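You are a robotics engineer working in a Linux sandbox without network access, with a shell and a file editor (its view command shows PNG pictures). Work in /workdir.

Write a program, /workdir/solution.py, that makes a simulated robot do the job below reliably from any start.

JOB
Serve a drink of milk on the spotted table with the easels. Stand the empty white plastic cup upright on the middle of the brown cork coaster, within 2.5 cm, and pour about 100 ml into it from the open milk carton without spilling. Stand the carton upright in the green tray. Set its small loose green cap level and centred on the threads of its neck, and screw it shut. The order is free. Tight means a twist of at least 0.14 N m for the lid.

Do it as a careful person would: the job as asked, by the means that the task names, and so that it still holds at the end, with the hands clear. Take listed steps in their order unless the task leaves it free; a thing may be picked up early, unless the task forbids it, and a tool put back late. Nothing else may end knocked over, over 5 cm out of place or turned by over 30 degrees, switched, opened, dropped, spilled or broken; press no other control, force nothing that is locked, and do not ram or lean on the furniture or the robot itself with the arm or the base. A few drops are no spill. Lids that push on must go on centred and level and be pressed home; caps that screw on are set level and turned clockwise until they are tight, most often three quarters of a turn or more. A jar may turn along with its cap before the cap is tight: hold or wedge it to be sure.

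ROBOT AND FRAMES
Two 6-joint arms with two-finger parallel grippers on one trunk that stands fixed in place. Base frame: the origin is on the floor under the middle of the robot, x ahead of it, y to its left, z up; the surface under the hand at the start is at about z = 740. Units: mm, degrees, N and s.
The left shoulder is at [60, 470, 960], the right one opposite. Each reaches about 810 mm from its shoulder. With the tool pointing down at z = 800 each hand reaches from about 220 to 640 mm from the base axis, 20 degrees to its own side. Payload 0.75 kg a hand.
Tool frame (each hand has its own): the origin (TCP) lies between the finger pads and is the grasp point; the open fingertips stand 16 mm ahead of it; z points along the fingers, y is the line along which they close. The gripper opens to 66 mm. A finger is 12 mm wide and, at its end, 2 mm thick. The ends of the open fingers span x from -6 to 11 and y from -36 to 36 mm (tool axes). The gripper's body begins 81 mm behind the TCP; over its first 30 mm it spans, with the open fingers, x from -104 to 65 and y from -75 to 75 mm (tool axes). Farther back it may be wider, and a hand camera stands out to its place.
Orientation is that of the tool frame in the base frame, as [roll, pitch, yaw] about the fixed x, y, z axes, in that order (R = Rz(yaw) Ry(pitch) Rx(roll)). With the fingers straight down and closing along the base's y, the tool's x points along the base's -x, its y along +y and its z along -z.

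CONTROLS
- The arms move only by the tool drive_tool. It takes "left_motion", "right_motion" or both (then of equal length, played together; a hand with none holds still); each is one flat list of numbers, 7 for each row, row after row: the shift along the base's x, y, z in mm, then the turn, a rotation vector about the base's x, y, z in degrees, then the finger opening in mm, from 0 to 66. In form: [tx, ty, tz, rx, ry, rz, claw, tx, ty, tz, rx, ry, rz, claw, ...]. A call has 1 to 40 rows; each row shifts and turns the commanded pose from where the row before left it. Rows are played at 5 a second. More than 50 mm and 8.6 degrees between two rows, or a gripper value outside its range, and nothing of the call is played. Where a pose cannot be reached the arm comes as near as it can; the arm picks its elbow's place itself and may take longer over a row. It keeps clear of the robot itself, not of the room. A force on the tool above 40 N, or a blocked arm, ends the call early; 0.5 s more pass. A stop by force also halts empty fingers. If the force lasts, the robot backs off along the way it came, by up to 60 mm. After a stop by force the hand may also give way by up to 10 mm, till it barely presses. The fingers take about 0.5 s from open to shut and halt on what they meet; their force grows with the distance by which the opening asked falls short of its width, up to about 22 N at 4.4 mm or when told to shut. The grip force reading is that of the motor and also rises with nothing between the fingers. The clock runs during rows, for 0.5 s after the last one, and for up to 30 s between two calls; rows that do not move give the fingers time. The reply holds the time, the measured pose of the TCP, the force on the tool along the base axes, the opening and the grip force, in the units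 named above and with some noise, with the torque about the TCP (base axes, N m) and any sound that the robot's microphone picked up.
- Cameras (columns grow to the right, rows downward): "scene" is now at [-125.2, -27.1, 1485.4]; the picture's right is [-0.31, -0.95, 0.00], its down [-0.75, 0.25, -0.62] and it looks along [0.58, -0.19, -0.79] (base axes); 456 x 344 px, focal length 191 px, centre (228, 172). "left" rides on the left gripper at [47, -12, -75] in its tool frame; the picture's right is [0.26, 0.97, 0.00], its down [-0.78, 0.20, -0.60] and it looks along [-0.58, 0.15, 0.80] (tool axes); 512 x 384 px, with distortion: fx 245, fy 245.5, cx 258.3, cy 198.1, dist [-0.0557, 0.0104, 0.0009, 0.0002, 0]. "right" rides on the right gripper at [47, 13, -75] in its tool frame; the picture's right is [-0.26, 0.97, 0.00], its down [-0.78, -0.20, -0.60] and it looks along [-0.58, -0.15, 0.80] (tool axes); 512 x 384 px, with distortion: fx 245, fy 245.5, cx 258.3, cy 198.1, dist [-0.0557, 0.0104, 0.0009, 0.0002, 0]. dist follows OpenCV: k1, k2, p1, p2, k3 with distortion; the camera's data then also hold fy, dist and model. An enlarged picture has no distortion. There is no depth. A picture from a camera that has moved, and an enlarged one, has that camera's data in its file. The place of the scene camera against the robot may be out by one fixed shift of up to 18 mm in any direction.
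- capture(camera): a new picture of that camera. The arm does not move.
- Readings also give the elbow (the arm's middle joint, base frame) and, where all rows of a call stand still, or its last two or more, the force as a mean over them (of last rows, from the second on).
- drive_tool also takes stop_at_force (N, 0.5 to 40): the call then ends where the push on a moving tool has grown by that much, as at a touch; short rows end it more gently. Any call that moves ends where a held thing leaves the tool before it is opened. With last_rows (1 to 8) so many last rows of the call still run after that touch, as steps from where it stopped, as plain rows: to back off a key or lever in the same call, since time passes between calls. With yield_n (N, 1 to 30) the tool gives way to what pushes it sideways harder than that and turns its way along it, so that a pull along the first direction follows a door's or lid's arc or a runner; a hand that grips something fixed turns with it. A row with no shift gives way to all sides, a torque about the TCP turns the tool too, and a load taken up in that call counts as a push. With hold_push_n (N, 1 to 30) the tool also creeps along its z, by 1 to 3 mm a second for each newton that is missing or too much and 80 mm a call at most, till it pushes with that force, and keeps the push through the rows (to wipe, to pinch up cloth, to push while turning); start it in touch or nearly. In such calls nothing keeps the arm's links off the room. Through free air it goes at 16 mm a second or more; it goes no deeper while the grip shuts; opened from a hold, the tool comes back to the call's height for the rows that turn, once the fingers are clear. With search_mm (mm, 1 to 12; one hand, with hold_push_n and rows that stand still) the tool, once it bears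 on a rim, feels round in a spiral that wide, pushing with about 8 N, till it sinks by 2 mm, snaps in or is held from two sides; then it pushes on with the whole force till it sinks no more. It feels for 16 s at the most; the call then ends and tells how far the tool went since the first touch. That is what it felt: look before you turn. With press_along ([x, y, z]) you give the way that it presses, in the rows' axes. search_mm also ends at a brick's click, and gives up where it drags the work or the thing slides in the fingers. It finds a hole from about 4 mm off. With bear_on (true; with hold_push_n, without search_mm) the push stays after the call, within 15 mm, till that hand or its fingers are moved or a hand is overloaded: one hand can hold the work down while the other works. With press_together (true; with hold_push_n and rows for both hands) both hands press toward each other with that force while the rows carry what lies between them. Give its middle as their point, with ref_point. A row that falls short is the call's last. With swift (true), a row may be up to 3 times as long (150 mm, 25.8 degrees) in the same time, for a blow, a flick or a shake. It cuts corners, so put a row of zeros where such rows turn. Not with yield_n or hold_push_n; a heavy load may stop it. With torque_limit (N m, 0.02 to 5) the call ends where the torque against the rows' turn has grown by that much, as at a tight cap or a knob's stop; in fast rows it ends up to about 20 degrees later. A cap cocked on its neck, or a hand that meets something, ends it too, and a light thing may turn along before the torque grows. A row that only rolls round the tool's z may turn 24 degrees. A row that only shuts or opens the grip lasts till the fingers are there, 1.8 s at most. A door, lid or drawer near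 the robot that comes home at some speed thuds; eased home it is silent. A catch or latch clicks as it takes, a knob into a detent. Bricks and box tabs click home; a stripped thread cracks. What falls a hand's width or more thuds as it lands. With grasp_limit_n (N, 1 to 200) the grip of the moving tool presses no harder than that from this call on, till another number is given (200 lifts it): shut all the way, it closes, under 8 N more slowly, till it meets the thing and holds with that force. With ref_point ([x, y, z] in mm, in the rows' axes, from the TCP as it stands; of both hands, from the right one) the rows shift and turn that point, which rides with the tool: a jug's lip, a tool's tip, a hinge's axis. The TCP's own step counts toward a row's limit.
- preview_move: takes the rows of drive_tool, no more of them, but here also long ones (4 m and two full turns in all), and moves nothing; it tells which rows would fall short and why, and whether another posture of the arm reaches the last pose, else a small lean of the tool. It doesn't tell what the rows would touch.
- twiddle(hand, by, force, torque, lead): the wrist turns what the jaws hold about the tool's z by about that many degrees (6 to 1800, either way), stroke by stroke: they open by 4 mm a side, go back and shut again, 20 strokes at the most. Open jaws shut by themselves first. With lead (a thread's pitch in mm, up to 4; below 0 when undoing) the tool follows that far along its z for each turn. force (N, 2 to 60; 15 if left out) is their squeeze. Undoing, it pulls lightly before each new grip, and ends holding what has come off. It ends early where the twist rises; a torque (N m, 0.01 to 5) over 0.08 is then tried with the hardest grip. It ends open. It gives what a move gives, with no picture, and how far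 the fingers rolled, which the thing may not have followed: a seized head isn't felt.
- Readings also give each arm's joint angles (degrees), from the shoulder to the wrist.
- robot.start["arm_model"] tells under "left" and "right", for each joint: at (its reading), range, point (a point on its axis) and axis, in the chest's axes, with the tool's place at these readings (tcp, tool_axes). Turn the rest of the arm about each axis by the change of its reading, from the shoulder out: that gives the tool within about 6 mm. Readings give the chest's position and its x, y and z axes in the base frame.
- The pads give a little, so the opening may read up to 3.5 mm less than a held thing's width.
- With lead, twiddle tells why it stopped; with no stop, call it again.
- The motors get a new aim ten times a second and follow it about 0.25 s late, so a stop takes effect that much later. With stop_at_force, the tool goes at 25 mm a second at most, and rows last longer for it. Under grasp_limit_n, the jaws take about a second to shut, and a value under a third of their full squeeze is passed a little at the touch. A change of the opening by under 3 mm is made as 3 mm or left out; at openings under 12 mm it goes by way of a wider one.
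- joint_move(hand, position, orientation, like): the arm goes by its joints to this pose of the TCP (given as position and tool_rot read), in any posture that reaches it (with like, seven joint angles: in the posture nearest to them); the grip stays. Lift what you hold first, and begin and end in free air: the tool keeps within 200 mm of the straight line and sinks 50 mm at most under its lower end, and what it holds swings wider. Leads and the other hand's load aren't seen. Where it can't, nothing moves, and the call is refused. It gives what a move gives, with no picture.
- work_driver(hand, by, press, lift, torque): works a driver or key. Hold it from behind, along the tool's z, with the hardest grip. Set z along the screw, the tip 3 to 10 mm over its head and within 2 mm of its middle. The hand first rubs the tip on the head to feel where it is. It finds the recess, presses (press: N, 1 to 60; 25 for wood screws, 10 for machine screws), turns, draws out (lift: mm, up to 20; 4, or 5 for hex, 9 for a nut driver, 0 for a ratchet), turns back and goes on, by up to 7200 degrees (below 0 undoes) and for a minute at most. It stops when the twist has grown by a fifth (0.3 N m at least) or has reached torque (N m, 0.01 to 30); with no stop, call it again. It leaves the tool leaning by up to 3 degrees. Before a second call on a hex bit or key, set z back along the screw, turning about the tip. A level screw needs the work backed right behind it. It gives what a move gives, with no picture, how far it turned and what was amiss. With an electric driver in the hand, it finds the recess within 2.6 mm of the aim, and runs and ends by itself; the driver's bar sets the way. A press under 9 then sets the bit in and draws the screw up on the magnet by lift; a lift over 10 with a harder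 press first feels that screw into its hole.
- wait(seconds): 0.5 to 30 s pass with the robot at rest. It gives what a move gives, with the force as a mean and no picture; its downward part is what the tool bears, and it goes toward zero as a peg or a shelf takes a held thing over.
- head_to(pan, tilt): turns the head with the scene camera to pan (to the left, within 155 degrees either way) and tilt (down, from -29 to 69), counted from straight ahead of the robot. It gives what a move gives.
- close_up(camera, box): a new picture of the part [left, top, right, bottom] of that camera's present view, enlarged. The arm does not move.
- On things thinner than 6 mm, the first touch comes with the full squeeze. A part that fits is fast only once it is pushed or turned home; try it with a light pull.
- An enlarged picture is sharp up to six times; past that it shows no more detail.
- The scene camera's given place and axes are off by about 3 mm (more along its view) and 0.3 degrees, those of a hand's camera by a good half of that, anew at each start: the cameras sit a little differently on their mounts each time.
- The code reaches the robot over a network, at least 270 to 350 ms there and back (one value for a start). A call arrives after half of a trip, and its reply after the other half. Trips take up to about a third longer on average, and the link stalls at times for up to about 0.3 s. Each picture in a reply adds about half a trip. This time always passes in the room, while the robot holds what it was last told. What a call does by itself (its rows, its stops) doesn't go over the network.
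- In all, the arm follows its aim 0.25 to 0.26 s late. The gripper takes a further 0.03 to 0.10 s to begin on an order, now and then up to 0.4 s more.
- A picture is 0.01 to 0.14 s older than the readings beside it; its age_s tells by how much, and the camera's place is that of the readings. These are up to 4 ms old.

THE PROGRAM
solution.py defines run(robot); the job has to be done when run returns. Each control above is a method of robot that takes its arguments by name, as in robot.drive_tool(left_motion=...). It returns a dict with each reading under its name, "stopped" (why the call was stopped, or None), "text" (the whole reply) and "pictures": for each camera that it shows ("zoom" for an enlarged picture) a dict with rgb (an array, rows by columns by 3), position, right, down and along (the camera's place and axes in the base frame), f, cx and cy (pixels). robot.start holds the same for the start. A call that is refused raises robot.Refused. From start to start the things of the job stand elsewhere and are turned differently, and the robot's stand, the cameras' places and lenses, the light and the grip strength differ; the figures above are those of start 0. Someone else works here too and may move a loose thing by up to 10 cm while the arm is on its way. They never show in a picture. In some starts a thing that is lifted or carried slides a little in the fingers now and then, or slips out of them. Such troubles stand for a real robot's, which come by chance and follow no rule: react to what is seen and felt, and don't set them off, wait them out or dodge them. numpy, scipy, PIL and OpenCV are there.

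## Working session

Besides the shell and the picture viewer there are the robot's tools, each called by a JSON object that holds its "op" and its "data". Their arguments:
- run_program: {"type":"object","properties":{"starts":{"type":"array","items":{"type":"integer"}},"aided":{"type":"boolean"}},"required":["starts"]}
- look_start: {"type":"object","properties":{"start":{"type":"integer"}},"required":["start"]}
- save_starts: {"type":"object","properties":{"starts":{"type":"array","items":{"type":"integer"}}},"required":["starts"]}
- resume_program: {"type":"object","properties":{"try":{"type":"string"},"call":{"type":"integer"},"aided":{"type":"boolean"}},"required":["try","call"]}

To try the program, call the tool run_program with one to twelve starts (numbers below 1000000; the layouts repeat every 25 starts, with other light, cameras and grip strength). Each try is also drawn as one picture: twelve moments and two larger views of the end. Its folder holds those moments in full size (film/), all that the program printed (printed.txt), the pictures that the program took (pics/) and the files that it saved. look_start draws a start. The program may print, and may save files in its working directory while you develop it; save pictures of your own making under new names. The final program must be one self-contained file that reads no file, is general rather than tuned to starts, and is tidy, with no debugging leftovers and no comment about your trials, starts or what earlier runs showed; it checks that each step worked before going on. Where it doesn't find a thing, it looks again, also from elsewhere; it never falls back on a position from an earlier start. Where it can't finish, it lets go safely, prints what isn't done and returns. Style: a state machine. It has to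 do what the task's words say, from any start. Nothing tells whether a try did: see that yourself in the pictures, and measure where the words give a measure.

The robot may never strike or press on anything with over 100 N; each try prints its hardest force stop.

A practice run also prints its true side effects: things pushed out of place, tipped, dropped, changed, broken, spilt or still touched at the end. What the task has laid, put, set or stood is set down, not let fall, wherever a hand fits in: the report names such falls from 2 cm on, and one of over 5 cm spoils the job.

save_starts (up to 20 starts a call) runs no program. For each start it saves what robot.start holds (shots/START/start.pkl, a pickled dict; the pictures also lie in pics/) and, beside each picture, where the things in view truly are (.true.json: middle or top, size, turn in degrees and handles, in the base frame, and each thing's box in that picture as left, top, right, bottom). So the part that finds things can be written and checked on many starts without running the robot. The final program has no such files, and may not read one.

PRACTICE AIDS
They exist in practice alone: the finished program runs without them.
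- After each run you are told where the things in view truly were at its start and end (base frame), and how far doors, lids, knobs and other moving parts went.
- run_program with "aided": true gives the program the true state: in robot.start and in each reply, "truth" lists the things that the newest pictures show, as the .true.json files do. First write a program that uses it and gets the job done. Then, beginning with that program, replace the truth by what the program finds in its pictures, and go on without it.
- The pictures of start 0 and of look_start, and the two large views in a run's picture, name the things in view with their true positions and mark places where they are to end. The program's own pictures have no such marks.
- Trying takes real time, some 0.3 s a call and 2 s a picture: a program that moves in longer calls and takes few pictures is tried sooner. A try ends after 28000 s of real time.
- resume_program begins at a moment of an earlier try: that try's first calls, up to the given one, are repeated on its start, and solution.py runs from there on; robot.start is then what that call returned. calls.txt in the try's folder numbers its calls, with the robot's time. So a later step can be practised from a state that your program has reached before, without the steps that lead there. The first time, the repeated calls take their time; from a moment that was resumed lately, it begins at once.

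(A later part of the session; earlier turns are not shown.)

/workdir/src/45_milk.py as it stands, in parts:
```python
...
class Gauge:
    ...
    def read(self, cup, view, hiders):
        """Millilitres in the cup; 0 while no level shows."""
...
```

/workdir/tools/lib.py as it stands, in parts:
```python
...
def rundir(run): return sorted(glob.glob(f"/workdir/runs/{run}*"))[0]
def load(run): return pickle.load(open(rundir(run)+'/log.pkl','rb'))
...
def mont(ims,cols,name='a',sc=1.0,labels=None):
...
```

{"op": "run_program", "data": {"starts": [3001,3004,3006,3008,3012,3014,3016,3017,3018,3019,3020,3021]}}

```text
start 3001: the program ran to its end; ended at 622 s after 405 calls; force stops 0; side effects: none; picture: runs/057_start3001/film.png
truly, at the start (base frame, mm): plastic cup middle [508.0, -62.0, 782.0], turned -14.0 degrees; cork coaster back middle [399.0, -140.0, 742.0], turned -123.0 degrees; long life milk carton middle [326.0, -18.0, 842.0], turned -125.0 degrees; finished tray top [390.0, 140.0, 744.0], turned -90.0 degrees; finished work tray middle [390.0, 140.0, 752.0], turned -90.0 degrees; lid middle [350.0, 270.0, 745.0], turned -180.0 degrees; near table easel board middle [623.0, 278.0, 909.0], turned to 56.2 degrees (shut 20.0, open 80.0); flower painting middle [589.0, 328.0, 885.0], turned -90.0 degrees; coloured pencil middle [328.0, -249.0, 744.0], turned -160.0 degrees; pencil sketch middle [455.0, -125.0, 740.0], its own corners [[446.0, 57.0, 740.0], [281.0, -73.0, 740.0], [464.0, -307.0, 741.0], [629.0, -177.0, 740.0]], 100% lying open
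truly, at the end (base frame, mm): plastic cup middle [409.0, -134.0, 786.0], turned -11.0 degrees; cork coaster back middle [399.0, -138.0, 742.0], turned -124.0 degrees; long life milk carton middle [402.0, 134.0, 845.0], turned -106.0 degrees; finished tray top [391.0, 140.0, 744.0], turned -90.0 degrees; lid middle [402.0, 134.0, 945.0], turned -152.0 degrees; pencil sketch middle [415.0, -585.0, 740.0], its own corners [[515.0, -485.0, 740.0], [305.0, -496.0, 740.0], [315.0, -685.0, 740.0], [525.0, -674.0, 740.0]], 100% lying open; blank canvas middle [603.0, -482.0, 952.0], turned -90.0 degrees; far table easel board middle [593.0, -472.0, 909.0], turned to 56.2 degrees (shut 20.0, open 80.0); flower painting middle [589.0, 328.0, 885.0], turned -90.0 degrees; near table easel board middle [623.0, 278.0, 909.0], turned to 56.2 degrees (shut 20.0, open 80.0); finished work tray middle [391.0, 140.0, 752.0], turned -90.0 degrees
truly, parts that move: near table easel board turns from 20 (shut) to 80 (open) degrees: 56.2 at the start, 56.2 to 56.2 on the way, 56.2 at the end; far table easel board turns from 20 (shut) to 80 (open) degrees: 56.2 at the start, 56.2 to 56.2 on the way, 56.2 at the end
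Done: 93 ml served, carton shut and in the tray.

start 3004: the program ran to its end; ended at 543 s after 363 calls; force stops 0; side effects: none; picture: runs/057_start3004/film.png
truly, at the start (base frame, mm): plastic cup middle [526.0, -126.0, 782.0], turned -43.0 degrees; cork coaster back middle [415.0, -107.0, 742.0], turned -88.0 degrees; long life milk carton middle [384.0, 17.0, 842.0], turned 65.0 degrees; finished tray top [390.0, 190.0, 744.0], turned -90.0 degrees; paint palette middle [400.0, -800.0, 745.0], turned -168.0 degrees; pencil sketch middle [415.0, -535.0, 740.0], its own corners [[515.0, -435.0, 740.0], [305.0, -446.0, 740.0], [315.0, -635.0, 740.0], [525.0, -625.0, 740.0]], 100% lying open; finished work tray middle [390.0, 190.0, 752.0], turned -90.0 degrees; blank canvas middle [603.0, -432.0, 952.0], turned -90.0 degrees; lid middle [350.0, 320.0, 745.0], turned 180.0 degrees; far table easel board middle [593.0, -422.0, 909.0], turned to 56.2 degrees (shut 20.0, open 80.0); near table easel board middle [623.0, 328.0, 909.0], turned to 56.2 degrees (shut 20.0, open 80.0); flower painting middle [590.0, 378.0, 885.0], turned -90.0 degrees
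truly, at the end (base frame, mm): plastic cup middle [415.0, -105.0, 786.0], turned -50.0 degrees; cork coaster back middle [414.0, -106.0, 742.0], turned -88.0 degrees; long life milk carton middle [359.0, 180.0, 845.0], turned 74.0 degrees; lid middle [359.0, 180.0, 945.0], turned -152.0 degrees; pencil sketch middle [415.0, -535.0, 740.0], its own corners [[515.0, -435.0, 740.0], [305.0, -446.0, 740.0], [315.0, -635.0, 740.0], [525.0, -625.0, 740.0]], 100% lying open; blank canvas middle [603.0, -432.0, 952.0], turned -90.0 degrees; far table easel board middle [593.0, -422.0, 909.0], turned to 56.2 degrees (shut 20.0, open 80.0); flower painting middle [590.0, 378.0, 885.0], turned -90.0 degrees; finished work tray middle [390.0, 190.0, 752.0], turned -90.0 degrees; near table easel board middle [623.0, 328.0, 909.0], turned to 56.2 degrees (shut 20.0, open 80.0); paint palette middle [400.0, -800.0, 745.0], turned -168.0 degrees
truly, parts that move: far table easel board turns from 20 (shut) to 80 (open) degrees: 56.2 at the start, 56.2 to 56.2 on the way, 56.2 at the end; near table easel board turns from 20 (shut) to 80 (open) degrees: 56.2 at the start, 56.2 to 56.2 on the way, 56.2 at the end; near table easel stay turns from -45 (shut) to 60 (open) degrees: 0.2 at the start, 0.2 to 0.2 on the way, 0.2 at the end
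Done: 98 ml served, carton shut and in the tray.

start 3006: the program ran to its end; ended at 595 s after 393 calls; force stops 0; side effects: none; picture: runs/057_start3006/film.png
truly, at the start (base frame, mm): plastic cup middle [469.0, -230.0, 782.0], turned -109.0 degrees; cork coaster back middle [360.0, -270.0, 742.0], turned 180.0 degrees; long life milk carton middle [272.0, -140.0, 842.0], turned 117.0 degrees; finished tray top [340.0, 40.0, 744.0], turned -90.0 degrees; finished work tray middle [340.0, 40.0, 752.0], turned -90.0 degrees; lid middle [300.0, 170.0, 745.0], turned 180.0 degrees; near table easel board middle [573.0, 178.0, 909.0], turned to 56.2 degrees (shut 20.0, open 80.0); flower painting middle [540.0, 228.0, 885.0], turned -90.0 degrees; pencil sketch middle [405.0, -225.0, 740.0], its own corners [[396.0, -44.0, 740.0], [231.0, -173.0, 740.0], [414.0, -407.0, 741.0], [579.0, -278.0, 740.0]], 100% lying open; coloured pencil middle [278.0, -349.0, 744.0], turned -160.0 degrees; blank canvas middle [553.0, -582.0, 952.0], turned -90.0 degrees
truly, at the end (base frame, mm): plastic cup middle [359.0, -267.0, 786.0], turned -112.0 degrees; cork coaster back middle [359.0, -269.0, 742.0], turned -180.0 degrees; long life milk carton middle [305.0, 28.0, 845.0], turned 75.0 degrees; blank canvas middle [553.0, -582.0, 952.0], turned -90.0 degrees; far table easel board middle [543.0, -572.0, 909.0], turned to 56.2 degrees (shut 20.0, open 80.0); pencil sketch middle [365.0, -685.0, 740.0], its own corners [[465.0, -585.0, 740.0], [255.0, -596.0, 740.0], [265.0, -785.0, 740.0], [474.0, -775.0, 740.0]], 100% lying open; coloured pencil middle [278.0, -349.0, 744.0], turned -160.0 degrees; flower painting middle [540.0, 228.0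, 885.0], turned -90.0 degrees; lid middle [305.0, 28.0, 945.0], turned 165.0 degrees
truly, parts that move: near table easel board turns from 20 (shut) to 80 (open) degrees: 56.2 at the start, 56.2 to 56.2 on the way, 56.2 at the end; far table easel board turns from 20 (shut) to 80 (open) degrees: 56.2 at the start, 56.2 to 56.2 on the way, 56.2 at the end; far table easel stay turns from -45 (shut) to 60 (open) degrees: 0.2 at the start, 0.2 to 0.2 on the way, 0.2 at the end; near table easel stay turns from -45 (shut) to 60 (open) degrees: 0.2 at the start, 0.2 to 0.2 on the way, 0.2 at the end
Done: 95 ml served, carton shut and in the tray.

start 3008: the program ran to its end; ended at 676 s after 427 calls; force stops 0; side effects: none; picture: runs/057_start3008/film.png
truly, at the start (base frame, mm): plastic cup middle [598.0, -187.0, 782.0], turned 105.0 degrees; cork coaster back middle [377.0, -200.0, 742.0], turned -166.0 degrees; long life milk carton middle [431.0, -77.0, 842.0], turned -134.0 degrees; finished tray top [440.0, 90.0, 744.0], turned -90.0 degrees; finished work tray middle [440.0, 90.0, 752.0], turned -90.0 degrees; coloured pencil middle [378.0, -299.0, 744.0], turned -160.0 degrees; lid middle [400.0, 220.0, 745.0], turned 180.0 degrees; pencil sketch middle [505.0, -175.0, 740.0], its own corners [[496.0, 6.0, 740.0], [331.0, -123.0, 741.0], [514.0, -357.0, 741.0], [679.0, -228.0, 740.0]], 100% lying open; near table easel board middle [673.0, 228.0, 909.0], turned to 56.2 degrees (shut 20.0, open 80.0); flower painting middle [640.0, 278.0, 885.0], turned -90.0 degrees; far table easel board middle [643.0, -522.0, 909.0], turned to 56.2 degrees (shut 20.0, open 80.0); blank canvas middle [653.0, -532.0, 952.0], turned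 -90.0 degrees
truly, at the end (base frame, mm): plastic cup middle [376.0, -199.0, 786.0], turned 114.0 degrees; cork coaster back middle [376.0, -199.0, 742.0], turned -164.0 degrees; long life milk carton middle [427.0, 91.0, 845.0], turned -108.0 degrees; lid middle [427.0, 91.0, 945.0], turned -15.0 degrees; pencil sketch middle [465.0, -635.0, 740.0], its own corners [[565.0, -535.0, 740.0], [355.0, -546.0, 740.0], [365.0, -736.0, 740.0], [575.0, -725.0, 740.0]], 100% lying open; blank canvas middle [653.0, -532.0, 952.0], turned -90.0 degrees; far table easel board middle [643.0, -522.0, 909.0], turned to 56.2 degrees (shut 20.0, open 80.0)
truly, parts that move: near table easel board turns from 20 (shut) to 80 (open) degrees: 56.2 at the start, 56.2 to 56.2 on the way, 56.2 at the end; far table easel board turns from 20 (shut) to 80 (open) degrees: 56.2 at the start, 56.2 to 56.2 on the way, 56.2 at the end; near table easel stay turns from -45 (shut) to 60 (open) degrees: 0.2 at the start, 0.2 to 0.2 on the way, 0.2 at the end; far table easel stay turns from -45 (shut) to 60 (open) degrees: 0.2 at the start, 0.2 to 0.2 on the way, 0.2 at the end
Done: 114 ml served, carton shut and in the tray.

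start 3012: the program ran to its end; ended at 595 s after 364 calls; force stops 0; side effects: none; picture: runs/057_start3012/film.png
truly, at the start (base frame, mm): plastic cup middle [596.0, -101.0, 782.0], turned -69.0 degrees; cork coaster back middle [428.0, -88.0, 742.0], turned -8.0 degrees; long life milk carton middle [508.0, 23.0, 842.0], turned -98.0 degrees; finished tray top [440.0, 190.0, 744.0], turned -90.0 degrees; coloured pencil middle [378.0, -199.0, 744.0], turned -160.0 degrees; finished work tray middle [440.0, 190.0, 752.0], turned -90.0 degrees; pencil sketch middle [505.0, -75.0, 740.0], its own corners [[496.0, 106.0, 740.0], [331.0, -23.0, 740.0], [514.0, -257.0, 741.0], [679.0, -128.0, 740.0]], 100% lying open; lid middle [400.0, 320.0, 745.0], turned 180.0 degrees
truly, at the end (base frame, mm): plastic cup middle [426.0, -88.0, 786.0], turned -32.0 degrees; cork coaster back middle [426.0, -91.0, 742.0], turned -8.0 degrees; long life milk carton middle [414.0, 178.0, 845.0], turned -106.0 degrees; lid middle [414.0, 178.0, 945.0], turned -155.0 degrees; pencil sketch middle [465.0, -535.0, 740.0], its own corners [[565.0, -435.0, 740.0], [355.0, -446.0, 740.0], [365.0, -636.0, 740.0], [575.0, -625.0, 740.0]], 100% lying open; blank canvas middle [653.0, -432.0, 952.0], turned -90.0 degrees; far table easel board middle [643.0, -422.0, 909.0], turned to 56.2 degrees (shut 20.0, open 80.0)
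truly, parts that move: far table easel board turns from 20 (shut) to 80 (open) degrees: 56.2 at the start, 56.2 to 56.2 on the way, 56.2 at the end; near table easel board turns from 20 (shut) to 80 (open) degrees: 56.2 at the start, 56.2 to 56.2 on the way, 56.2 at the end; near table easel stay turns from -45 (shut) to 60 (open) degrees: 0.2 at the start, 0.2 to 0.2 on the way, 0.2 at the end; far table easel stay turns from -45 (shut) to 60 (open) degrees: 0.2 at the start, 0.2 to 0.2 on the way, 0.2 at the end
stand_carton: the arm can't follow that way
Done: 98 ml served, carton shut and in the tray.

start 3014: the program ran to its end; ended at 586 s after 371 calls; force stops 0; side effects: none; picture: runs/057_start3014/film.png
truly, at the start (base frame, mm): plastic cup middle [369.0, -89.0, 782.0], turned 136.0 degrees; cork coaster back middle [310.0, -220.0, 742.0], turned 180.0 degrees; long life milk carton middle [246.0, -93.0, 842.0], turned 107.0 degrees; finished tray top [290.0, 90.0, 744.0], turned -90.0 degrees; finished work tray middle [290.0, 90.0, 752.0], turned -90.0 degrees; near table easel board middle [523.0, 228.0, 909.0], turned to 56.2 degrees (shut 20.0, open 80.0); flower painting middle [489.0, 278.0, 885.0], turned -90.0 degrees; lid middle [250.0, 220.0, 745.0], turned -180.0 degrees; pencil sketch middle [355.0, -175.0, 740.0], its own corners [[346.0, 7.0, 740.0], [181.0, -123.0, 741.0], [364.0, -357.0, 741.0], [529.0, -227.0, 740.0]], 100% lying open; coloured pencil middle [228.0, -299.0, 744.0], turned -160.0 degrees; blank canvas middle [504.0, -532.0, 952.0], turned -90.0 degrees; far table easel board middle [493.0, -522.0, 909.0], turned to 56.2 degrees (shut 20.0, open 80.0)
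truly, at the end (base frame, mm): plastic cup middle [307.0, -226.0, 786.0], turned 139.0 degrees; cork coaster back middle [311.0, -220.0, 742.0], turned -180.0 degrees; long life milk carton middle [259.0, 80.0, 845.0], turned 74.0 degrees; blank canvas middle [503.0, -532.0, 952.0], turned -90.0 degrees; far table easel board middle [493.0, -522.0, 909.0], turned to 56.2 degrees (shut 20.0, open 80.0); lid middle [259.0, 80.0, 945.0], turned 64.0 degrees; flower painting middle [489.0, 278.0, 885.0], turned -90.0 degrees; pencil sketch middle [315.0, -635.0, 740.0], its own corners [[415.0, -535.0, 740.0], [205.0, -546.0, 740.0], [215.0, -735.0, 740.0], [425.0, -724.0, 740.0]], 100% lying open; near table easel board middle [523.0, 228.0, 909.0], turned to 56.2 degrees (shut 20.0, open 80.0); coloured pencil middle [228.0, -299.0, 744.0], turned -160.0 degrees
truly, parts that move: near table easel board turns from 20 (shut) to 80 (open) degrees: 56.2 at the start, 56.2 to 56.2 on the way, 56.2 at the end; far table easel board turns from 20 (shut) to 80 (open) degrees: 56.2 at the start, 56.2 to 56.2 on the way, 56.2 at the end; near table easel stay turns from -45 (shut) to 60 (open) degrees: 0.2 at the start, 0.2 to 0.2 on the way, 0.2 at the end; far table easel stay turns from -45 (shut) to 60 (open) degrees: 0.2 at the start, 0.2 to 0.2 on the way, 0.2 at the end
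Done: 99 ml served, carton shut and in the tray.

start 3016: the program ran to its end; ended at 573 s after 363 calls; force stops 0; side effects: none; picture: runs/057_start3016/film.png
truly, at the start (base frame, mm): plastic cup middle [560.0, -124.0, 782.0], turned 96.0 degrees; cork coaster back middle [409.0, -72.0, 742.0], turned 67.0 degrees; long life milk carton middle [439.0, 49.0, 842.0], turned 23.0 degrees; finished tray top [440.0, 190.0, 744.0], turned -90.0 degrees; finished work tray middle [440.0, 190.0, 752.0], turned -90.0 degrees; lid middle [400.0, 320.0, 745.0], turned 180.0 degrees; near table easel board middle [673.0, 328.0, 909.0], turned to 56.2 degrees (shut 20.0, open 80.0); flower painting middle [640.0, 378.0, 885.0], turned -90.0 degrees; coloured pencil middle [378.0, -199.0, 744.0], turned -160.0 degrees; pencil sketch middle [505.0, -75.0, 740.0], its own corners [[496.0, 106.0, 740.0], [331.0, -23.0, 740.0], [514.0, -257.0, 741.0], [679.0, -128.0, 740.0]], 100% lying open
truly, at the end (base frame, mm): plastic cup middle [416.0, -63.0, 786.0], turned 75.0 degrees; cork coaster back middle [413.0, -69.0, 742.0], turned 68.0 degrees; long life milk carton middle [406.0, 175.0, 845.0], turned 74.0 degrees; lid middle [406.0, 175.0, 945.0], turned -152.0 degrees; pencil sketch middle [465.0, -535.0, 740.0], its own corners [[565.0, -435.0, 740.0], [355.0, -446.0, 740.0], [365.0, -636.0, 740.0], [575.0, -625.0, 740.0]], 100% lying open; blank canvas middle [653.0, -432.0, 952.0], turned -90.0 degrees
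truly, parts that move: near table easel board turns from 20 (shut) to 80 (open) degrees: 56.2 at the start, 56.2 to 56.2 on the way, 56.2 at the end; far table easel board turns from 20 (shut) to 80 (open) degrees: 56.2 at the start, 56.2 to 56.2 on the way, 56.2 at the end; far table easel stay turns from -45 (shut) to 60 (open) degrees: 0.2 at the start, 0.2 to 0.2 on the way, 0.2 at the end; near table easel stay turns from -45 (shut) to 60 (open) degrees: 0.2 at the start, 0.2 to 0.2 on the way, 0.2 at the end
Done: 99 ml served, carton shut and in the tray.

start 3017: the program ran to its end; ended at 581 s after 368 calls; force stops 0; side effects: none; picture: runs/057_start3017/film.png
truly, at the start (base frame, mm): plastic cup middle [513.0, -115.0, 782.0], turned -111.0 degrees; cork coaster back middle [352.0, -135.0, 742.0], turned 42.0 degrees; long life milk carton middle [405.0, -24.0, 842.0], turned 11.0 degrees; finished tray top [340.0, 140.0, 744.0], turned -90.0 degrees; finished work tray middle [340.0, 140.0, 752.0], turned -90.0 degrees; near table easel board middle [573.0, 278.0, 909.0], turned to 56.2 degrees (shut 20.0, open 80.0); coloured pencil middle [278.0, -249.0, 744.0], turned -160.0 degrees; pencil sketch middle [405.0, -125.0, 740.0], its own corners [[396.0, 57.0, 740.0], [231.0, -73.0, 740.0], [414.0, -307.0, 741.0], [579.0, -177.0, 740.0]], 100% lying open; flower painting middle [539.0, 328.0, 885.0], turned -90.0 degrees; lid middle [300.0, 270.0, 745.0], turned -180.0 degrees; far table easel board middle [543.0, -472.0, 909.0], turned to 56.2 degrees (shut 20.0, open 80.0); blank canvas middle [554.0, -482.0, 952.0], turned -90.0 degrees
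truly, at the end (base frame, mm): plastic cup middle [356.0, -138.0, 786.0], turned -123.0 degrees; cork coaster back middle [353.0, -137.0, 742.0], turned 43.0 degrees; long life milk carton middle [350.0, 126.0, 845.0], turned 89.0 degrees; finished tray top [340.0, 140.0, 744.0], turned -90.0 degrees; lid middle [350.0, 126.0, 945.0], turned -128.0 degrees; blank canvas middle [553.0, -482.0, 952.0], turned -90.0 degrees; far table easel board middle [543.0, -472.0, 909.0], turned to 56.2 degrees (shut 20.0, open 80.0); pencil sketch middle [365.0, -585.0, 740.0], its own corners [[465.0, -485.0, 740.0], [255.0, -496.0, 740.0], [265.0, -685.0, 740.0], [475.0, -674.0, 740.0]], 100% lying open; flower painting middle [539.0, 328.0, 885.0], turned -90.0 degrees; near table easel board middle [573.0, 278.0, 909.0], turned to 56.2 degrees (shut 20.0, open 80.0); finished work tray middle [340.0, 140.0, 752.0], turned -90.0 degrees
truly, parts that move: near table easel board turns from 20 (shut) to 80 (open) degrees: 56.2 at the start, 56.2 to 56.2 on the way, 56.2 at the end; far table easel board turns from 20 (shut) to 80 (open) degrees: 56.2 at the start, 56.2 to 56.2 on the way, 56.2 at the end; far table easel stay turns from -45 (shut) to 60 (open) degrees: 0.2 at the start, 0.2 to 0.2 on the way, 0.2 at the end; near table easel stay turns from -45 (shut) to 60 (open) degrees: 0.2 at the start, 0.2 to 0.2 on the way, 0.2 at the end
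Done: 106 ml served, carton shut and in the tray.

start 3018: the program ran to its end; ended at 692 s after 469 calls; force stops 0; side effects: easel far was pushed out of place; picture: runs/057_start3018/film.png
truly, at the start (base frame, mm): plastic cup middle [518.0, -189.0, 782.0], turned -75.0 degrees; cork coaster back middle [297.0, -186.0, 742.0], turned -34.0 degrees; long life milk carton middle [435.0, -70.0, 842.0], turned 18.0 degrees; finished tray top [340.0, 90.0, 744.0], turned -90.0 degrees; finished work tray middle [340.0, 90.0, 752.0], turned -90.0 degrees; pencil sketch middle [405.0, -175.0, 740.0], its own corners [[396.0, 7.0, 740.0], [231.0, -123.0, 740.0], [414.0, -357.0, 741.0], [579.0, -227.0, 740.0]], 100% lying open; coloured pencil middle [278.0, -299.0, 744.0], turned -160.0 degrees; lid middle [300.0, 220.0, 745.0], turned -180.0 degrees; near table easel board middle [573.0, 228.0, 909.0], turned to 56.2 degrees (shut 20.0, open 80.0); flower painting middle [539.0, 278.0, 885.0], turned -90.0 degrees; blank canvas middle [554.0, -532.0, 952.0], turned -90.0 degrees; far table easel board middle [543.0, -522.0, 909.0], turned to 56.2 degrees (shut 20.0, open 80.0)
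truly, at the end (base frame, mm): plastic cup middle [297.0, -182.0, 786.0], turned -63.0 degrees; cork coaster back middle [298.0, -186.0, 742.0], turned -33.0 degrees; long life milk carton middle [328.0, 87.0, 845.0], turned 101.0 degrees; lid middle [328.0, 87.0, 945.0], turned 178.0 degrees; pencil sketch middle [360.0, -644.0, 740.0], its own corners [[459.0, -543.0, 740.0], [249.0, -555.0, 740.0], [260.0, -745.0, 740.0], [470.0, -732.0, 740.0]], 100% lying open; flower painting middle [539.0, 278.0, 885.0], turned -90.0 degrees; far table easel board middle [471.0, -846.0, 906.0], turned to 56.3 degrees (shut 20.0, open 80.0); blank canvas middle [482.0, -863.0, 949.0], turned -81.0 degrees; near table easel board middle [573.0, 228.0, 909.0], turned to 56.2 degrees (shut 20.0, open 80.0); coloured pencil middle [278.0, -299.0, 744.0], turned -160.0 degrees
truly, parts that move: near table easel board turns from 20 (shut) to 80 (open) degrees: 56.2 at the start, 56.2 to 56.2 on the way, 56.2 at the end; far table easel board turns from 20 (shut) to 80 (open) degrees: 56.2 at the start, 56.2 to 56.3 on the way, 56.3 at the end; far table easel stay turns from -45 (shut) to 60 (open) degrees: 0.2 at the start, 0.2 to 0.2 on the way, 0.2 at the end; near table easel stay turns from -45 (shut) to 60 (open) degrees: 0.2 at the start, 0.2 to 0.2 on the way, 0.2 at the end
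Not done: the cup holds only 0 ml

start 3019: the program ran to its end; ended at 670 s after 412 calls; force stops 0; side effects: none; picture: runs/057_start3019/film.png
truly, at the start (base frame, mm): plastic cup middle [569.0, -134.0, 782.0], turned -41.0 degrees; cork coaster back middle [395.0, -209.0, 742.0], turned 91.0 degrees; long life milk carton middle [342.0, -70.0, 842.0], turned 100.0 degrees; finished tray top [390.0, 90.0, 744.0], turned -90.0 degrees; coloured pencil middle [328.0, -299.0, 744.0], turned -160.0 degrees; pencil sketch middle [455.0, -175.0, 740.0], its own corners [[446.0, 7.0, 740.0], [281.0, -123.0, 741.0], [464.0, -357.0, 741.0], [629.0, -227.0, 740.0]], 100% lying open; finished work tray middle [390.0, 90.0, 752.0], turned -90.0 degrees; lid middle [350.0, 220.0, 745.0], turned -180.0 degrees; far table easel board middle [593.0, -522.0, 909.0], turned to 56.2 degrees (shut 20.0, open 80.0); blank canvas middle [604.0, -532.0, 952.0], turned -90.0 degrees; near table easel board middle [623.0, 228.0, 909.0], turned to 56.2 degrees (shut 20.0, open 80.0); flower painting middle [589.0, 278.0, 885.0], turned -90.0 degrees
truly, at the end (base frame, mm): plastic cup middle [396.0, -211.0, 786.0], turned -53.0 degrees; cork coaster back middle [396.0, -207.0, 742.0], turned 91.0 degrees; long life milk carton middle [397.0, 75.0, 845.0], turned 32.0 degrees; blank canvas middle [603.0, -532.0, 952.0], turned -90.0 degrees; far table easel board middle [593.0, -522.0, 909.0], turned to 56.2 degrees (shut 20.0, open 80.0); lid middle [397.0, 75.0, 945.0], turned 77.0 degrees; pencil sketch middle [415.0, -635.0, 740.0], its own corners [[515.0, -535.0, 740.0], [305.0, -546.0, 740.0], [315.0, -735.0, 740.0], [525.0, -724.0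, 740.0]], 100% lying open; flower painting middle [589.0, 278.0, 885.0], turned -90.0 degrees; coloured pencil middle [328.0, -299.0, 744.0], turned -160.0 degrees
truly, parts that move: far table easel board turns from 20 (shut) to 80 (open) degrees: 56.2 at the start, 56.2 to 56.2 on the way, 56.2 at the end; near table easel board turns from 20 (shut) to 80 (open) degrees: 56.2 at the start, 56.2 to 56.2 on the way, 56.2 at the end; far table easel stay turns from -45 (shut) to 60 (open) degrees: 0.2 at the start, 0.2 to 0.2 on the way, 0.2 at the end; near table easel stay turns from -45 (shut) to 60 (open) degrees: 0.2 at the start, 0.2 to 0.2 on the way, 0.2 at the end
set_carton: stopped in row 12 (right hand): the held thing left the tool; the commanded pose is now the measured one
Done: 98 ml served, carton shut and in the tray.

start 3020: the program ran to its end; ended at 672 s after 385 calls; force stops 0; side effects: none; picture: runs/057_start3020/film.png
truly, at the start (base frame, mm): plastic cup middle [511.0, -161.0, 782.0], turned -5.0 degrees; cork coaster back middle [444.0, -270.0, 742.0], turned -177.0 degrees; long life milk carton middle [394.0, -112.0, 842.0], turned 140.0 degrees; finished tray top [340.0, 40.0, 744.0], turned -90.0 degrees; pencil sketch middle [405.0, -225.0, 740.0], its own corners [[396.0, -44.0, 740.0], [231.0, -173.0, 740.0], [414.0, -407.0, 741.0], [579.0, -278.0, 740.0]], 100% lying open; finished work tray middle [340.0, 40.0, 752.0], turned -90.0 degrees; coloured pencil middle [278.0, -349.0, 744.0], turned -160.0 degrees; lid middle [300.0, 170.0, 745.0], turned 180.0 degrees; near table easel board middle [573.0, 178.0, 909.0], turned to 56.2 degrees (shut 20.0, open 80.0); flower painting middle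 [540.0, 228.0, 885.0], turned -90.0 degrees; far table easel board middle [543.0, -572.0, 909.0], turned to 56.2 degrees (shut 20.0, open 80.0); blank canvas middle [553.0, -582.0, 952.0], turned -90.0 degrees
truly, at the end (base frame, mm): plastic cup middle [441.0, -276.0, 786.0], turned -51.0 degrees; cork coaster back middle [446.0, -270.0, 742.0], turned -176.0 degrees; long life milk carton middle [324.0, 27.0, 845.0], turned -105.0 degrees; blank canvas middle [553.0, -582.0, 952.0], turned -90.0 degrees; far table easel board middle [543.0, -572.0, 909.0], turned to 56.2 degrees (shut 20.0, open 80.0); pencil sketch middle [365.0, -685.0, 740.0], its own corners [[465.0, -585.0, 740.0], [255.0, -596.0, 740.0], [265.0, -785.0, 740.0], [474.0, -775.0, 740.0]], 100% lying open; lid middle [324.0, 27.0, 945.0], turned -152.0 degrees; flower painting middle [540.0, 228.0, 885.0], turned -90.0 degrees; coloured pencil middle [278.0, -349.0, 744.0], turned -160.0 degrees; near table easel board middle [573.0, 178.0, 909.0], turned to 56.2 degrees (shut 20.0, open 80.0)
truly, parts that move: near table easel board turns from 20 (shut) to 80 (open) degrees: 56.2 at the start, 56.2 to 56.2 on the way, 56.2 at the end; far table easel board turns from 20 (shut) to 80 (open) degrees: 56.2 at the start, 56.2 to 56.2 on the way, 56.2 at the end; far table easel stay turns from -45 (shut) to 60 (open) degrees: 0.2 at the start, 0.2 to 0.2 on the way, 0.2 at the end; near table easel stay turns from -45 (shut) to 60 (open) degrees: 0.2 at the start, 0.2 to 0.2 on the way, 0.2 at the end
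set_carton: stopped in row 8 (right hand): the held thing left the tool; the commanded pose is now the measured one
Done: 101 ml served, carton shut and in the tray.

start 3021: the program ran to its end; ended at 563 s after 349 calls; force stops 0; side effects: none; picture: runs/057_start3021/film.png
truly, at the start (base frame, mm): plastic cup middle [523.0, -204.0, 782.0], turned 112.0 degrees; cork coaster back middle [299.0, -258.0, 742.0], turned -88.0 degrees; long life milk carton middle [310.0, -151.0, 842.0], turned 9.0 degrees; finished tray top [340.0, 40.0, 744.0], turned -90.0 degrees; finished work tray middle [340.0, 40.0, 752.0], turned -90.0 degrees; blank canvas middle [553.0, -582.0, 952.0], turned -90.0 degrees; far table easel board middle [543.0, -572.0, 909.0], turned to 56.2 degrees (shut 20.0, open 80.0); lid middle [300.0, 170.0, 745.0], turned 180.0 degrees; near table easel board middle [573.0, 178.0, 909.0], turned to 56.2 degrees (shut 20.0, open 80.0); flower painting middle [540.0, 228.0, 885.0], turned -90.0 degrees; coloured pencil middle [278.0, -349.0, 744.0], turned -160.0 degrees; pencil sketch middle [405.0, -225.0, 740.0], its own corners [[396.0, -44.0, 740.0], [231.0, -173.0, 741.0], [414.0, -407.0, 741.0], [579.0, -278.0, 740.0]], 100% lying open
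truly, at the end (base frame, mm): plastic cup middle [291.0, -256.0, 786.0], turned 130.0 degrees; cork coaster back middle [298.0, -257.0, 742.0], turned -87.0 degrees; long life milk carton middle [307.0, 40.0, 845.0], turned 60.0 degrees; blank canvas middle [553.0, -582.0, 952.0], turned -90.0 degrees; far table easel board middle [543.0, -572.0, 909.0], turned to 56.2 degrees (shut 20.0, open 80.0); pencil sketch middle [365.0, -685.0, 740.0], its own corners [[465.0, -585.0, 740.0], [255.0, -596.0, 740.0], [265.0, -785.0, 740.0], [474.0, -775.0, 740.0]], 100% lying open; lid middle [307.0, 40.0, 945.0], turned -150.0 degrees; flower painting middle [540.0, 228.0, 885.0], turned -90.0 degrees; coloured pencil middle [278.0, -349.0, 744.0], turned -160.0 degrees; near table easel board middle [573.0, 178.0, 909.0], turned to 56.2 degrees (shut 20.0, open 80.0)
truly, parts that move: far table easel board turns from 20 (shut) to 80 (open) degrees: 56.2 at the start, 56.2 to 56.2 on the way, 56.2 at the end; near table easel board turns from 20 (shut) to 80 (open) degrees: 56.2 at the start, 56.2 to 56.2 on the way, 56.2 at the end; far table easel stay turns from -45 (shut) to 60 (open) degrees: 0.2 at the start, 0.2 to 0.2 on the way, 0.2 at the end; near table easel stay turns from -45 (shut) to 60 (open) degrees: 0.2 at the start, 0.2 to 0.2 on the way, 0.2 at the end
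Done: 102 ml served, carton shut and in the tray.
```

View /workdir/runs/057_start3018/film.png

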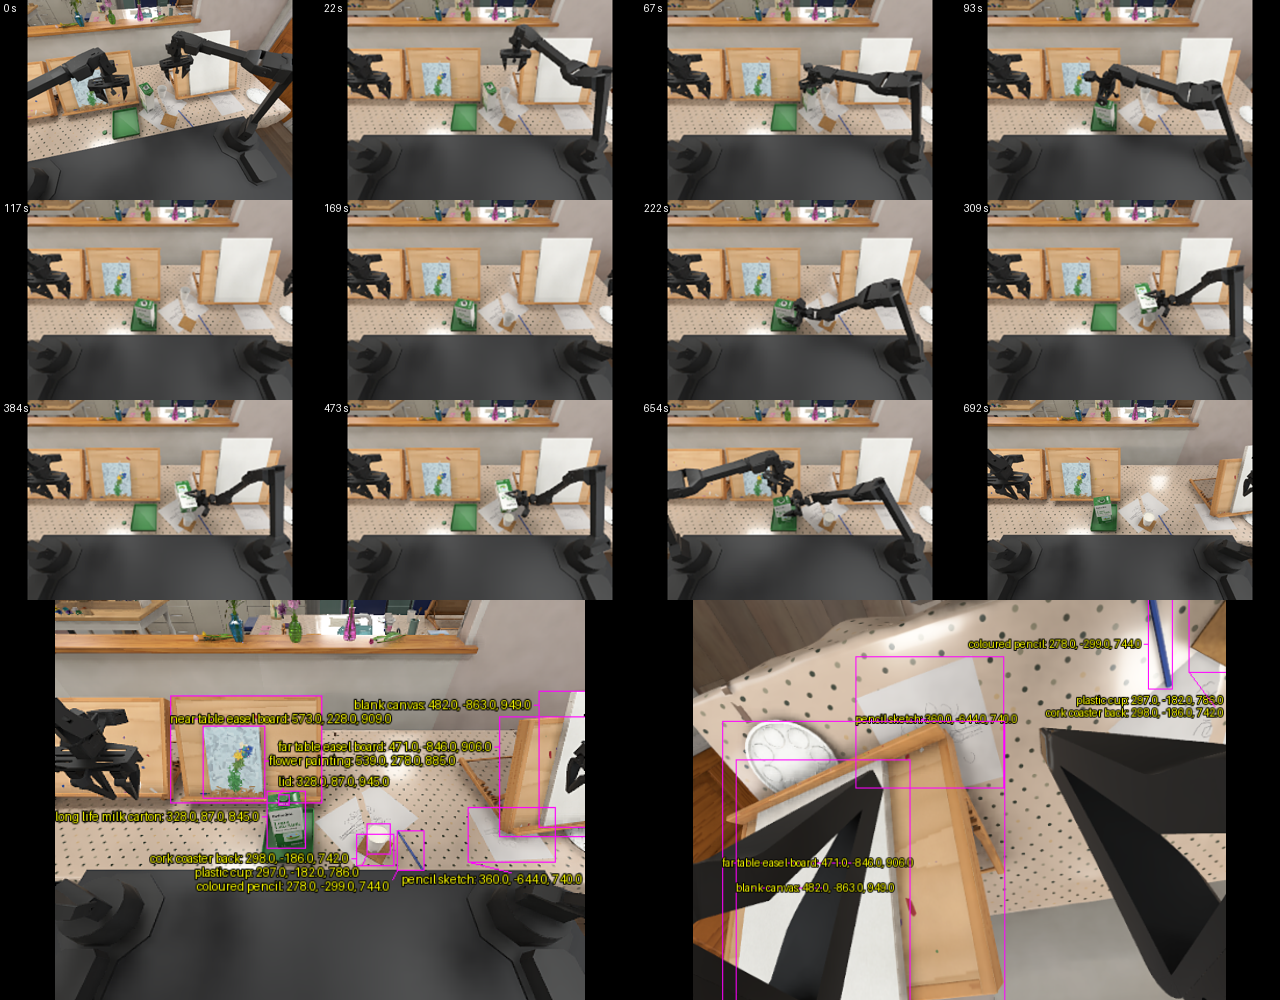

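```bash
cd /workdir; cp solution.py exp/final_057.py; ls runs/057_start3018; cut -c1-150 runs/057_start3018/calls.txt | sed -n '1,12p'; ls runs/057_start3018/pics | grep png | tr '\n' ' ' | cut -c1-3000
```

```text
calls.txt
film
film.png
pics
printed.txt
solution.py
1 3.6 s joint_move
2 5.7 s joint_move
3 7.3 s head_to
4 7.6 s capture
5 8.2 s close_up
6 8.7 s close_up
7 9.6 s capture
8 10.3 s capture
9 11.7 s close_up
10 12.7 s close_up
11 14.1 s close_up
12 15.2 s close_up
000_left.png 000_right.png 000_scene.png 005_scene.png 006_zoom.png 007_zoom.png 008_right.png 009_left.png 010_zoom.png 011_zoom.png 013_zoom.png 014_zoom.png 015_zoom.png 018_right.png 024_right.png 025_zoom.png 028_right.png 031_right.png 033_right.png 036_right.png 043_right.png 046_right.png 047_zoom.png 059_zoom.png 060_zoom.png 062_zoom.png 063_zoom.png 066_right.png 068_zoom.png 070_zoom.png 071_zoom.png 074_right.png 075_zoom.png 076_zoom.png 077_zoom.png 079_right.png 082_right.png 086_zoom.png 088_right.png 091_right.png 092_zoom.png 102_zoom.png 103_zoom.png 104_zoom.png 105_zoom.png 106_zoom.png 108_right.png 111_right.png 113_zoom.png 114_zoom.png 115_zoom.png 120_right.png 121_zoom.png 123_right.png 127_right.png 129_right.png 133_zoom.png 136_right.png 137_zoom.png 140_right.png 141_zoom.png 142_zoom.png 144_zoom.png 145_right.png 147_zoom.png 148_right.png 151_zoom.png 152_right.png 154_zoom.png 155_right.png 157_zoom.png 158_right.png 160_zoom.png 161_right.png 163_zoom.png 164_right.png 167_zoom.png 168_right.png 170_zoom.png 171_right.png 173_zoom.png 174_right.png 176_zoom.png 177_right.png 180_zoom.png 181_right.png 183_zoom.png 184_right.png 186_zoom.png 187_right.png 189_zoom.png 190_right.png 192_zoom.png 193_right.png 196_zoom.png 197_right.png 199_zoom.png 200_right.png 202_zoom.png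 203_right.png 205_zoom.png 206_right.png 208_zoom.png 209_right.png 212_zoom.png 213_right.png 215_zoom.png 216_right.png 218_zoom.png 219_right.png 221_zoom.png 222_right.png 224_zoom.png 225_right.png 227_zoom.png 228_right.png 231_zoom.png 232_right.png 234_zoom.png 235_right.png 237_zoom.png 238_right.png 240_zoom.png 241_right.png 243_zoom.png 244_right.png 246_zoom.png 247_right.png 250_zoom.png 251_right.png 253_zoom.png 254_right.png 256_zoom.png 257_right.png 259_zoom.png 260_right.png 262_zoom.png 263_right.png 265_zoom.png 266_right.png 268_zoom.png 270_right.png 272_zoom.png 273_right.png 275_zoom.png 276_right.png 278_zoom.png 279_right.png 281_zoom.png 282_right.png 284_zoom.png 285_right.png 287_zoom.png 288_right.png 291_zoom.png 292_right.png 294_zoom.png 295_right.png 297_zoom.png 298_right.png 300_zoom.png 301_right.png 303_zoom.png 304_right.png 306_zoom.png 307_right.png 309_zoom.png 310_right.png 312_zoom.png 314_right.png 316_zoom.png 317_right.png 319_zoom.png 320_right.png 322_zoom.png 323_right.png 325_zoom.png 326_right.png 328_zoom.png 329_right.png 331_zoom.png 332_right.png 335_zoom.png 336_right.png 338_zoom.png 339_right.png 341_zoom.png 342_right.png 344_zoom.png 345_right.png 347_zoom.png 348_right.png 350_zoom.png 351_right.png 353_zoom.png 354_right.png 357_zoom.png 358_right.png 360_zoom.png 361_right.png 363_zoom.png 364_right.png 366_zoom.png 367_right.png 369_zoom.png 370_right.png 372_zoom.png 373_right.png 375_zoom.png 376_right.png 378_zoom.png 379_right.png 382_zoom.png 383_right.png 385_zoom.png 386_right.png 388_zoom.png 389_right.png 391_zoom.png 392_right.png 394_zoom.png 395_right.png 397_zoom
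```

```bash
cd /workdir && cat > tools/pm.py <<'E'
exec(open('/workdir/tools/lib.py').read())
# pm.py run cols scale n1 n2 .. : the pictures of a final-form run by their numbers
d=rundir(sys.argv[1]); ims=[];lab=[]
for n in sys.argv[4:]:
    f=sorted(glob.glob(f'{d}/pics/{int(n):03d}_*.png'))[0]; ims.append(cv2.resize(cv2.imread(f)[...,::-1],(456,344))); lab.append(f.split('/')[-1][:-4])
mont(ims,int(sys.argv[2]),labels=lab,sc=float(sys.argv[3]))
E
python tools/pm.py 057_start3018 4 0.85 142 144 147 224 237 253 268 284 300 331 360 397; tail -28 runs/057_start3018/calls.txt | tr '\n' ';'; ls runs/057_start3018/film; ls runs/057_start3018/pics | grep png | tail -32 | tr '\n' ' '; cat runs/057_start3018/pics/144_zoom.json
```

```text
442 637.4 s drive_tool;443 639.1 s drive_tool;444 640.7 s drive_tool;445 642.4 s drive_tool;446 644.1 s drive_tool;447 645.8 s drive_tool;448 647.2 s drive_tool;449 648.7 s drive_tool;450 650.4 s drive_tool;451 653.6 s drive_tool;452 655.1 s drive_tool;453 656.6 s drive_tool;454 660.3 s drive_tool;455 664.7 s drive_tool;456 669.6 s drive_tool;457 671.4 s joint_move;458 676.5 s drive_tool;459 676.9 s close_up;460 677.4 s close_up;461 678.0 s close_up;462 678.5 s close_up;463 679.6 s close_up;464 684.3 s drive_tool;465 684.7 s capture;466 690.1 s drive_tool;467 690.5 s close_up;468 691.1 s close_up;469 691.6 s close_up;00_0s.png
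01_22s.png
02_67s.png
03_93s.png
04_117s.png
05_169s.png
06_222s.png
07_309s.png
08_384s.png
09_473s.png
10_654s.png
11_692s.png
422_zoom.png 424_left.png 425_zoom.png 428_left.png 435_left.png 441_left.png 444_left.png 445_zoom.png 447_right.png 448_zoom.png 450_right.png 451_zoom.png 452_zoom.png 456_zoom.png 457_zoom.png 459_left.png 462_left.png 463_left.png 464_zoom.png 471_left.png 472_zoom.png 475_left.png 476_zoom.png 506_zoom.png 507_zoom.png 508_zoom.png 509_zoom.png 510_zoom.png 512_right.png 515_zoom.png 516_zoom.png 517_zoom.png {"position": [-118.5, -0.0, 1488.2], "right": [-0.0003, -1.0, 0.0], "down": [-0.767, 0.0003, -0.6417], "along": [0.6417, -0.0002, -0.767], "f": 1325.0, "cx": -72.0, "cy": 13.0, "age_s": 0.038}
```

View /workdir/view/a.png

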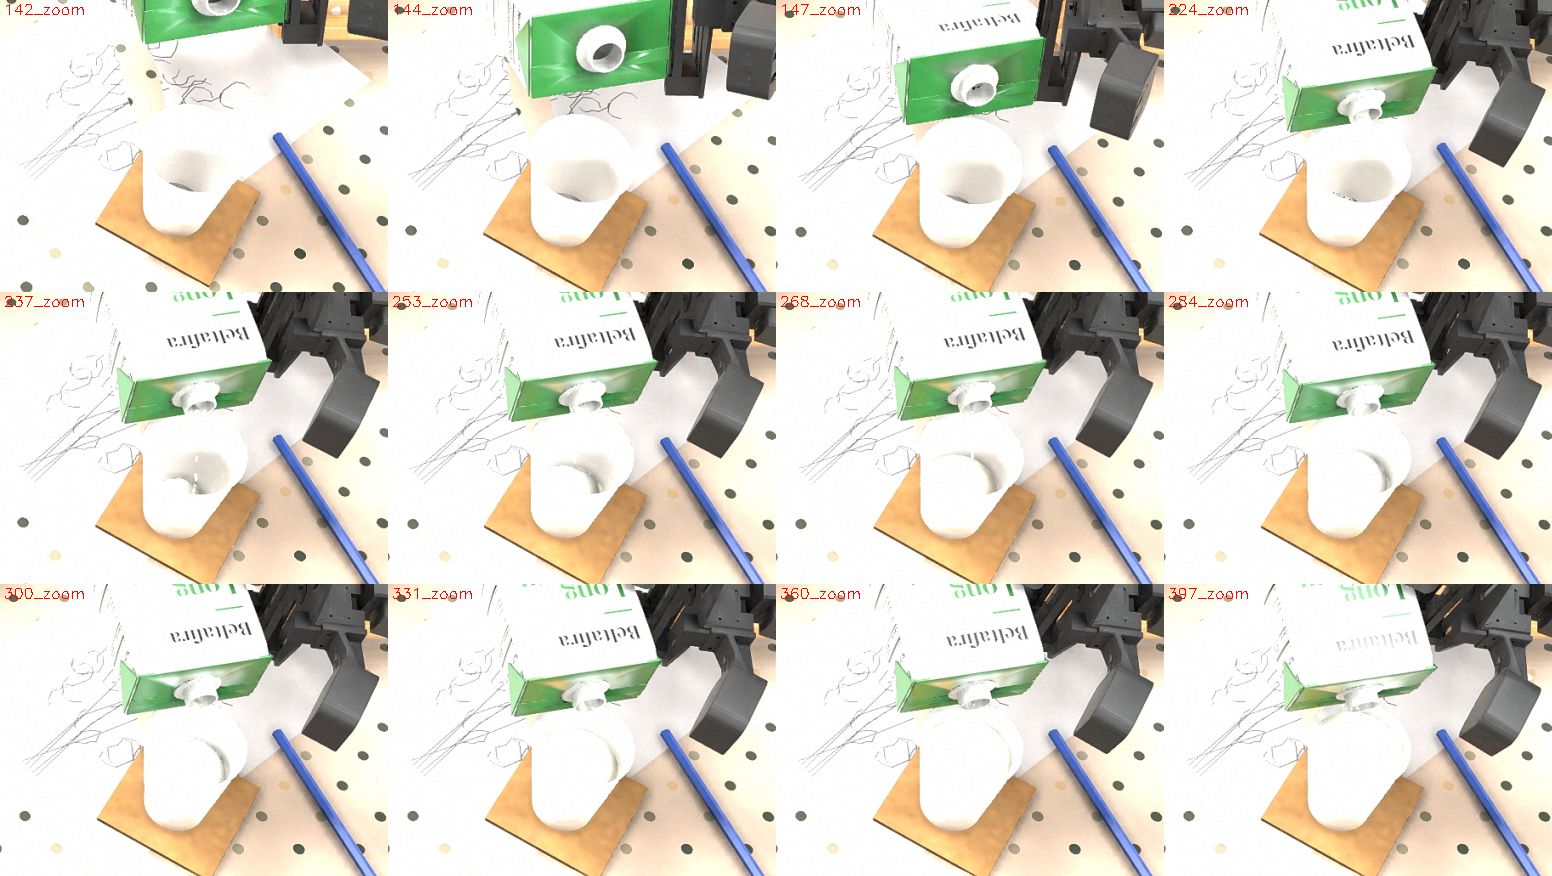

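```bash
cd /workdir && python tools/pm.py 057_start3018 3 1.1 5 6 7 8 9 10 && cat > /tmp/t.py <<'E'
exec(open('/workdir/tools/lib.py').read())
def pic(f):
    p=json.load(open(f[:-4]+'.json')); p['rgb']=cv2.imread(f)[...,::-1]; return p
out=[]
for d in sorted(glob.glob('/workdir/runs/0[3-5]*_start*')):
    f=d+'/pics/007_zoom.png'
    try: im=cv2.imread(f); s0=cv2.imread(d+'/pics/000_scene.png'); s5=cv2.imread(d+'/pics/005_scene.png')
    except: continue
    if im is None or s5 is None: continue
    out.append((np.mean(im.min(-1)>245),np.median(im[...,1]),np.median(s0[...,1]),np.percentile(s0[...,1],90),np.percentile(s5[...,1],90),d.split('/')[-1]))
for o in sorted(out)[::-1][:14]: print(np.round(o[:5],2),o[5])
print(len(out)); print(np.percentile([o[1] for o in out],[0,5,25,50,75,95,100]))
E
python /tmp/t.py 2>/dev/null
```

```text
[  0.57 254.   243.   255.   255.  ] 057_start3018
[  0.13 196.   164.   253.   249.  ] 047_start154
[  0.06 185.   166.   235.   232.  ] 045_start137
[  0.05 184.   166.   235.   232.  ] 047_start137
[  0.01 186.   100.   229.   233.  ] 057_start3004
[  0. 171. 112. 219. 227.] 050_start1009
[  0. 162. 111. 215. 216.] 057_start3001
[  0. 151. 109. 197. 201.] 045_start140
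[  0. 157.  96. 221. 223.] 055_start2009
[  0. 151. 109. 197. 201.] 047_start140
[  0. 175.  95. 222. 224.] 048_start216
[  0. 156. 101. 212. 217.] 044_start0
[  0. 158.  94. 219. 225.] 055_start2022
[  0. 158.  95. 223. 230.] 039_start6
105
[100.  125.2 134.  146.  155.  174.2 254. ]
```

View /workdir/view/a.png

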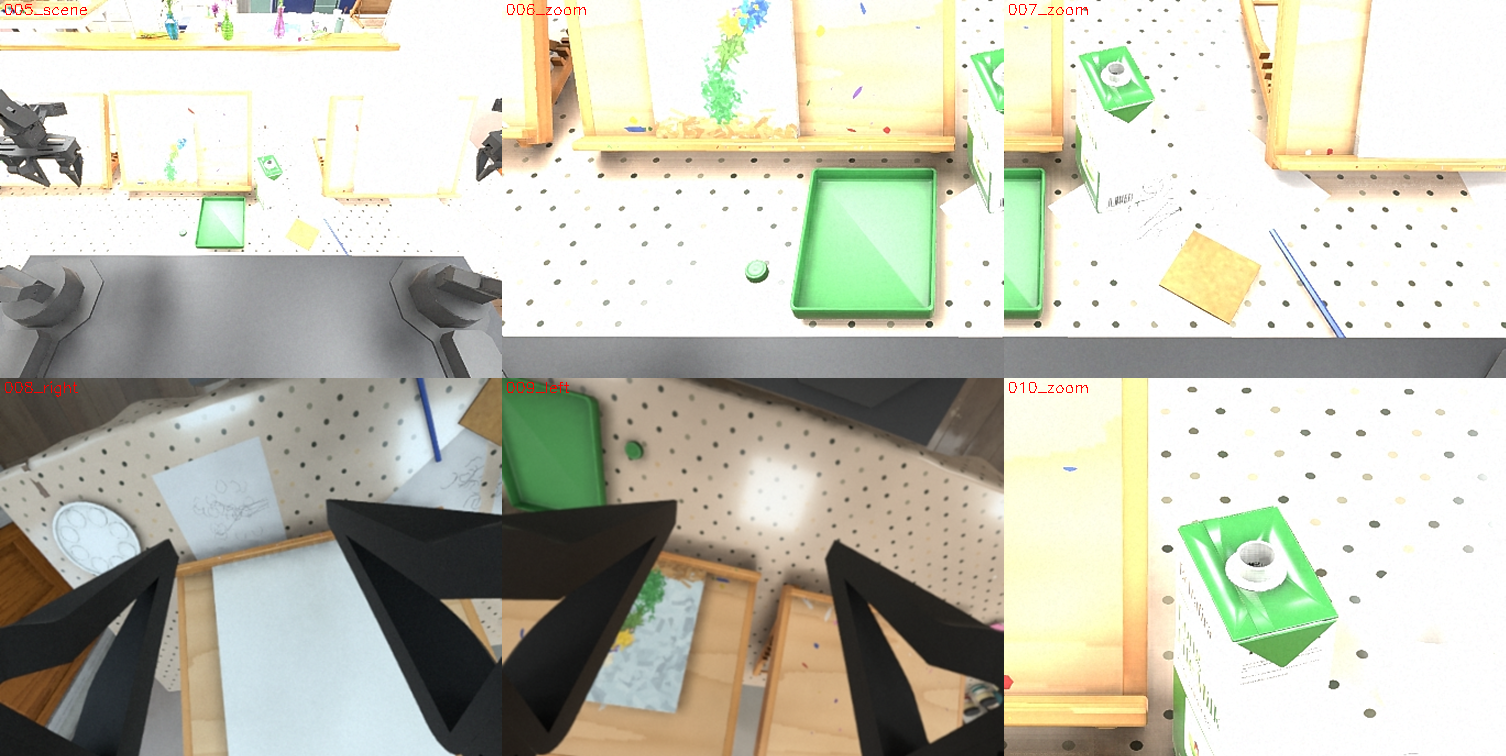

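```bash
cd /workdir && python tools/pm.py 057_start3018 5 0.66 11 13 14 15 25 47 59 60 62 63 68 70 71 75 77 92 103 113 137 506 508 509 510 515 517; cp view/a.png view/b.png; python - <<'E'
import cv2,numpy as np
ims=[cv2.imread(f'/workdir/runs/{r}/pics/{n}_scene.png') for n in ('000','005') for r in ('057_start3018','047_start154','047_start137','057_start3001')]
cv2.imwrite('/workdir/view/a.png',np.vstack([np.hstack(ims[:4]),np.hstack(ims[4:])]))
for i in ims: print(i.mean().round(), ((i/255.)**2.2).mean().round(3))
E
```

```text
201.0 0.662
156.0 0.433
157.0 0.423
128.0 0.297
207.0 0.7
154.0 0.422
141.0 0.36
136.0 0.328
```

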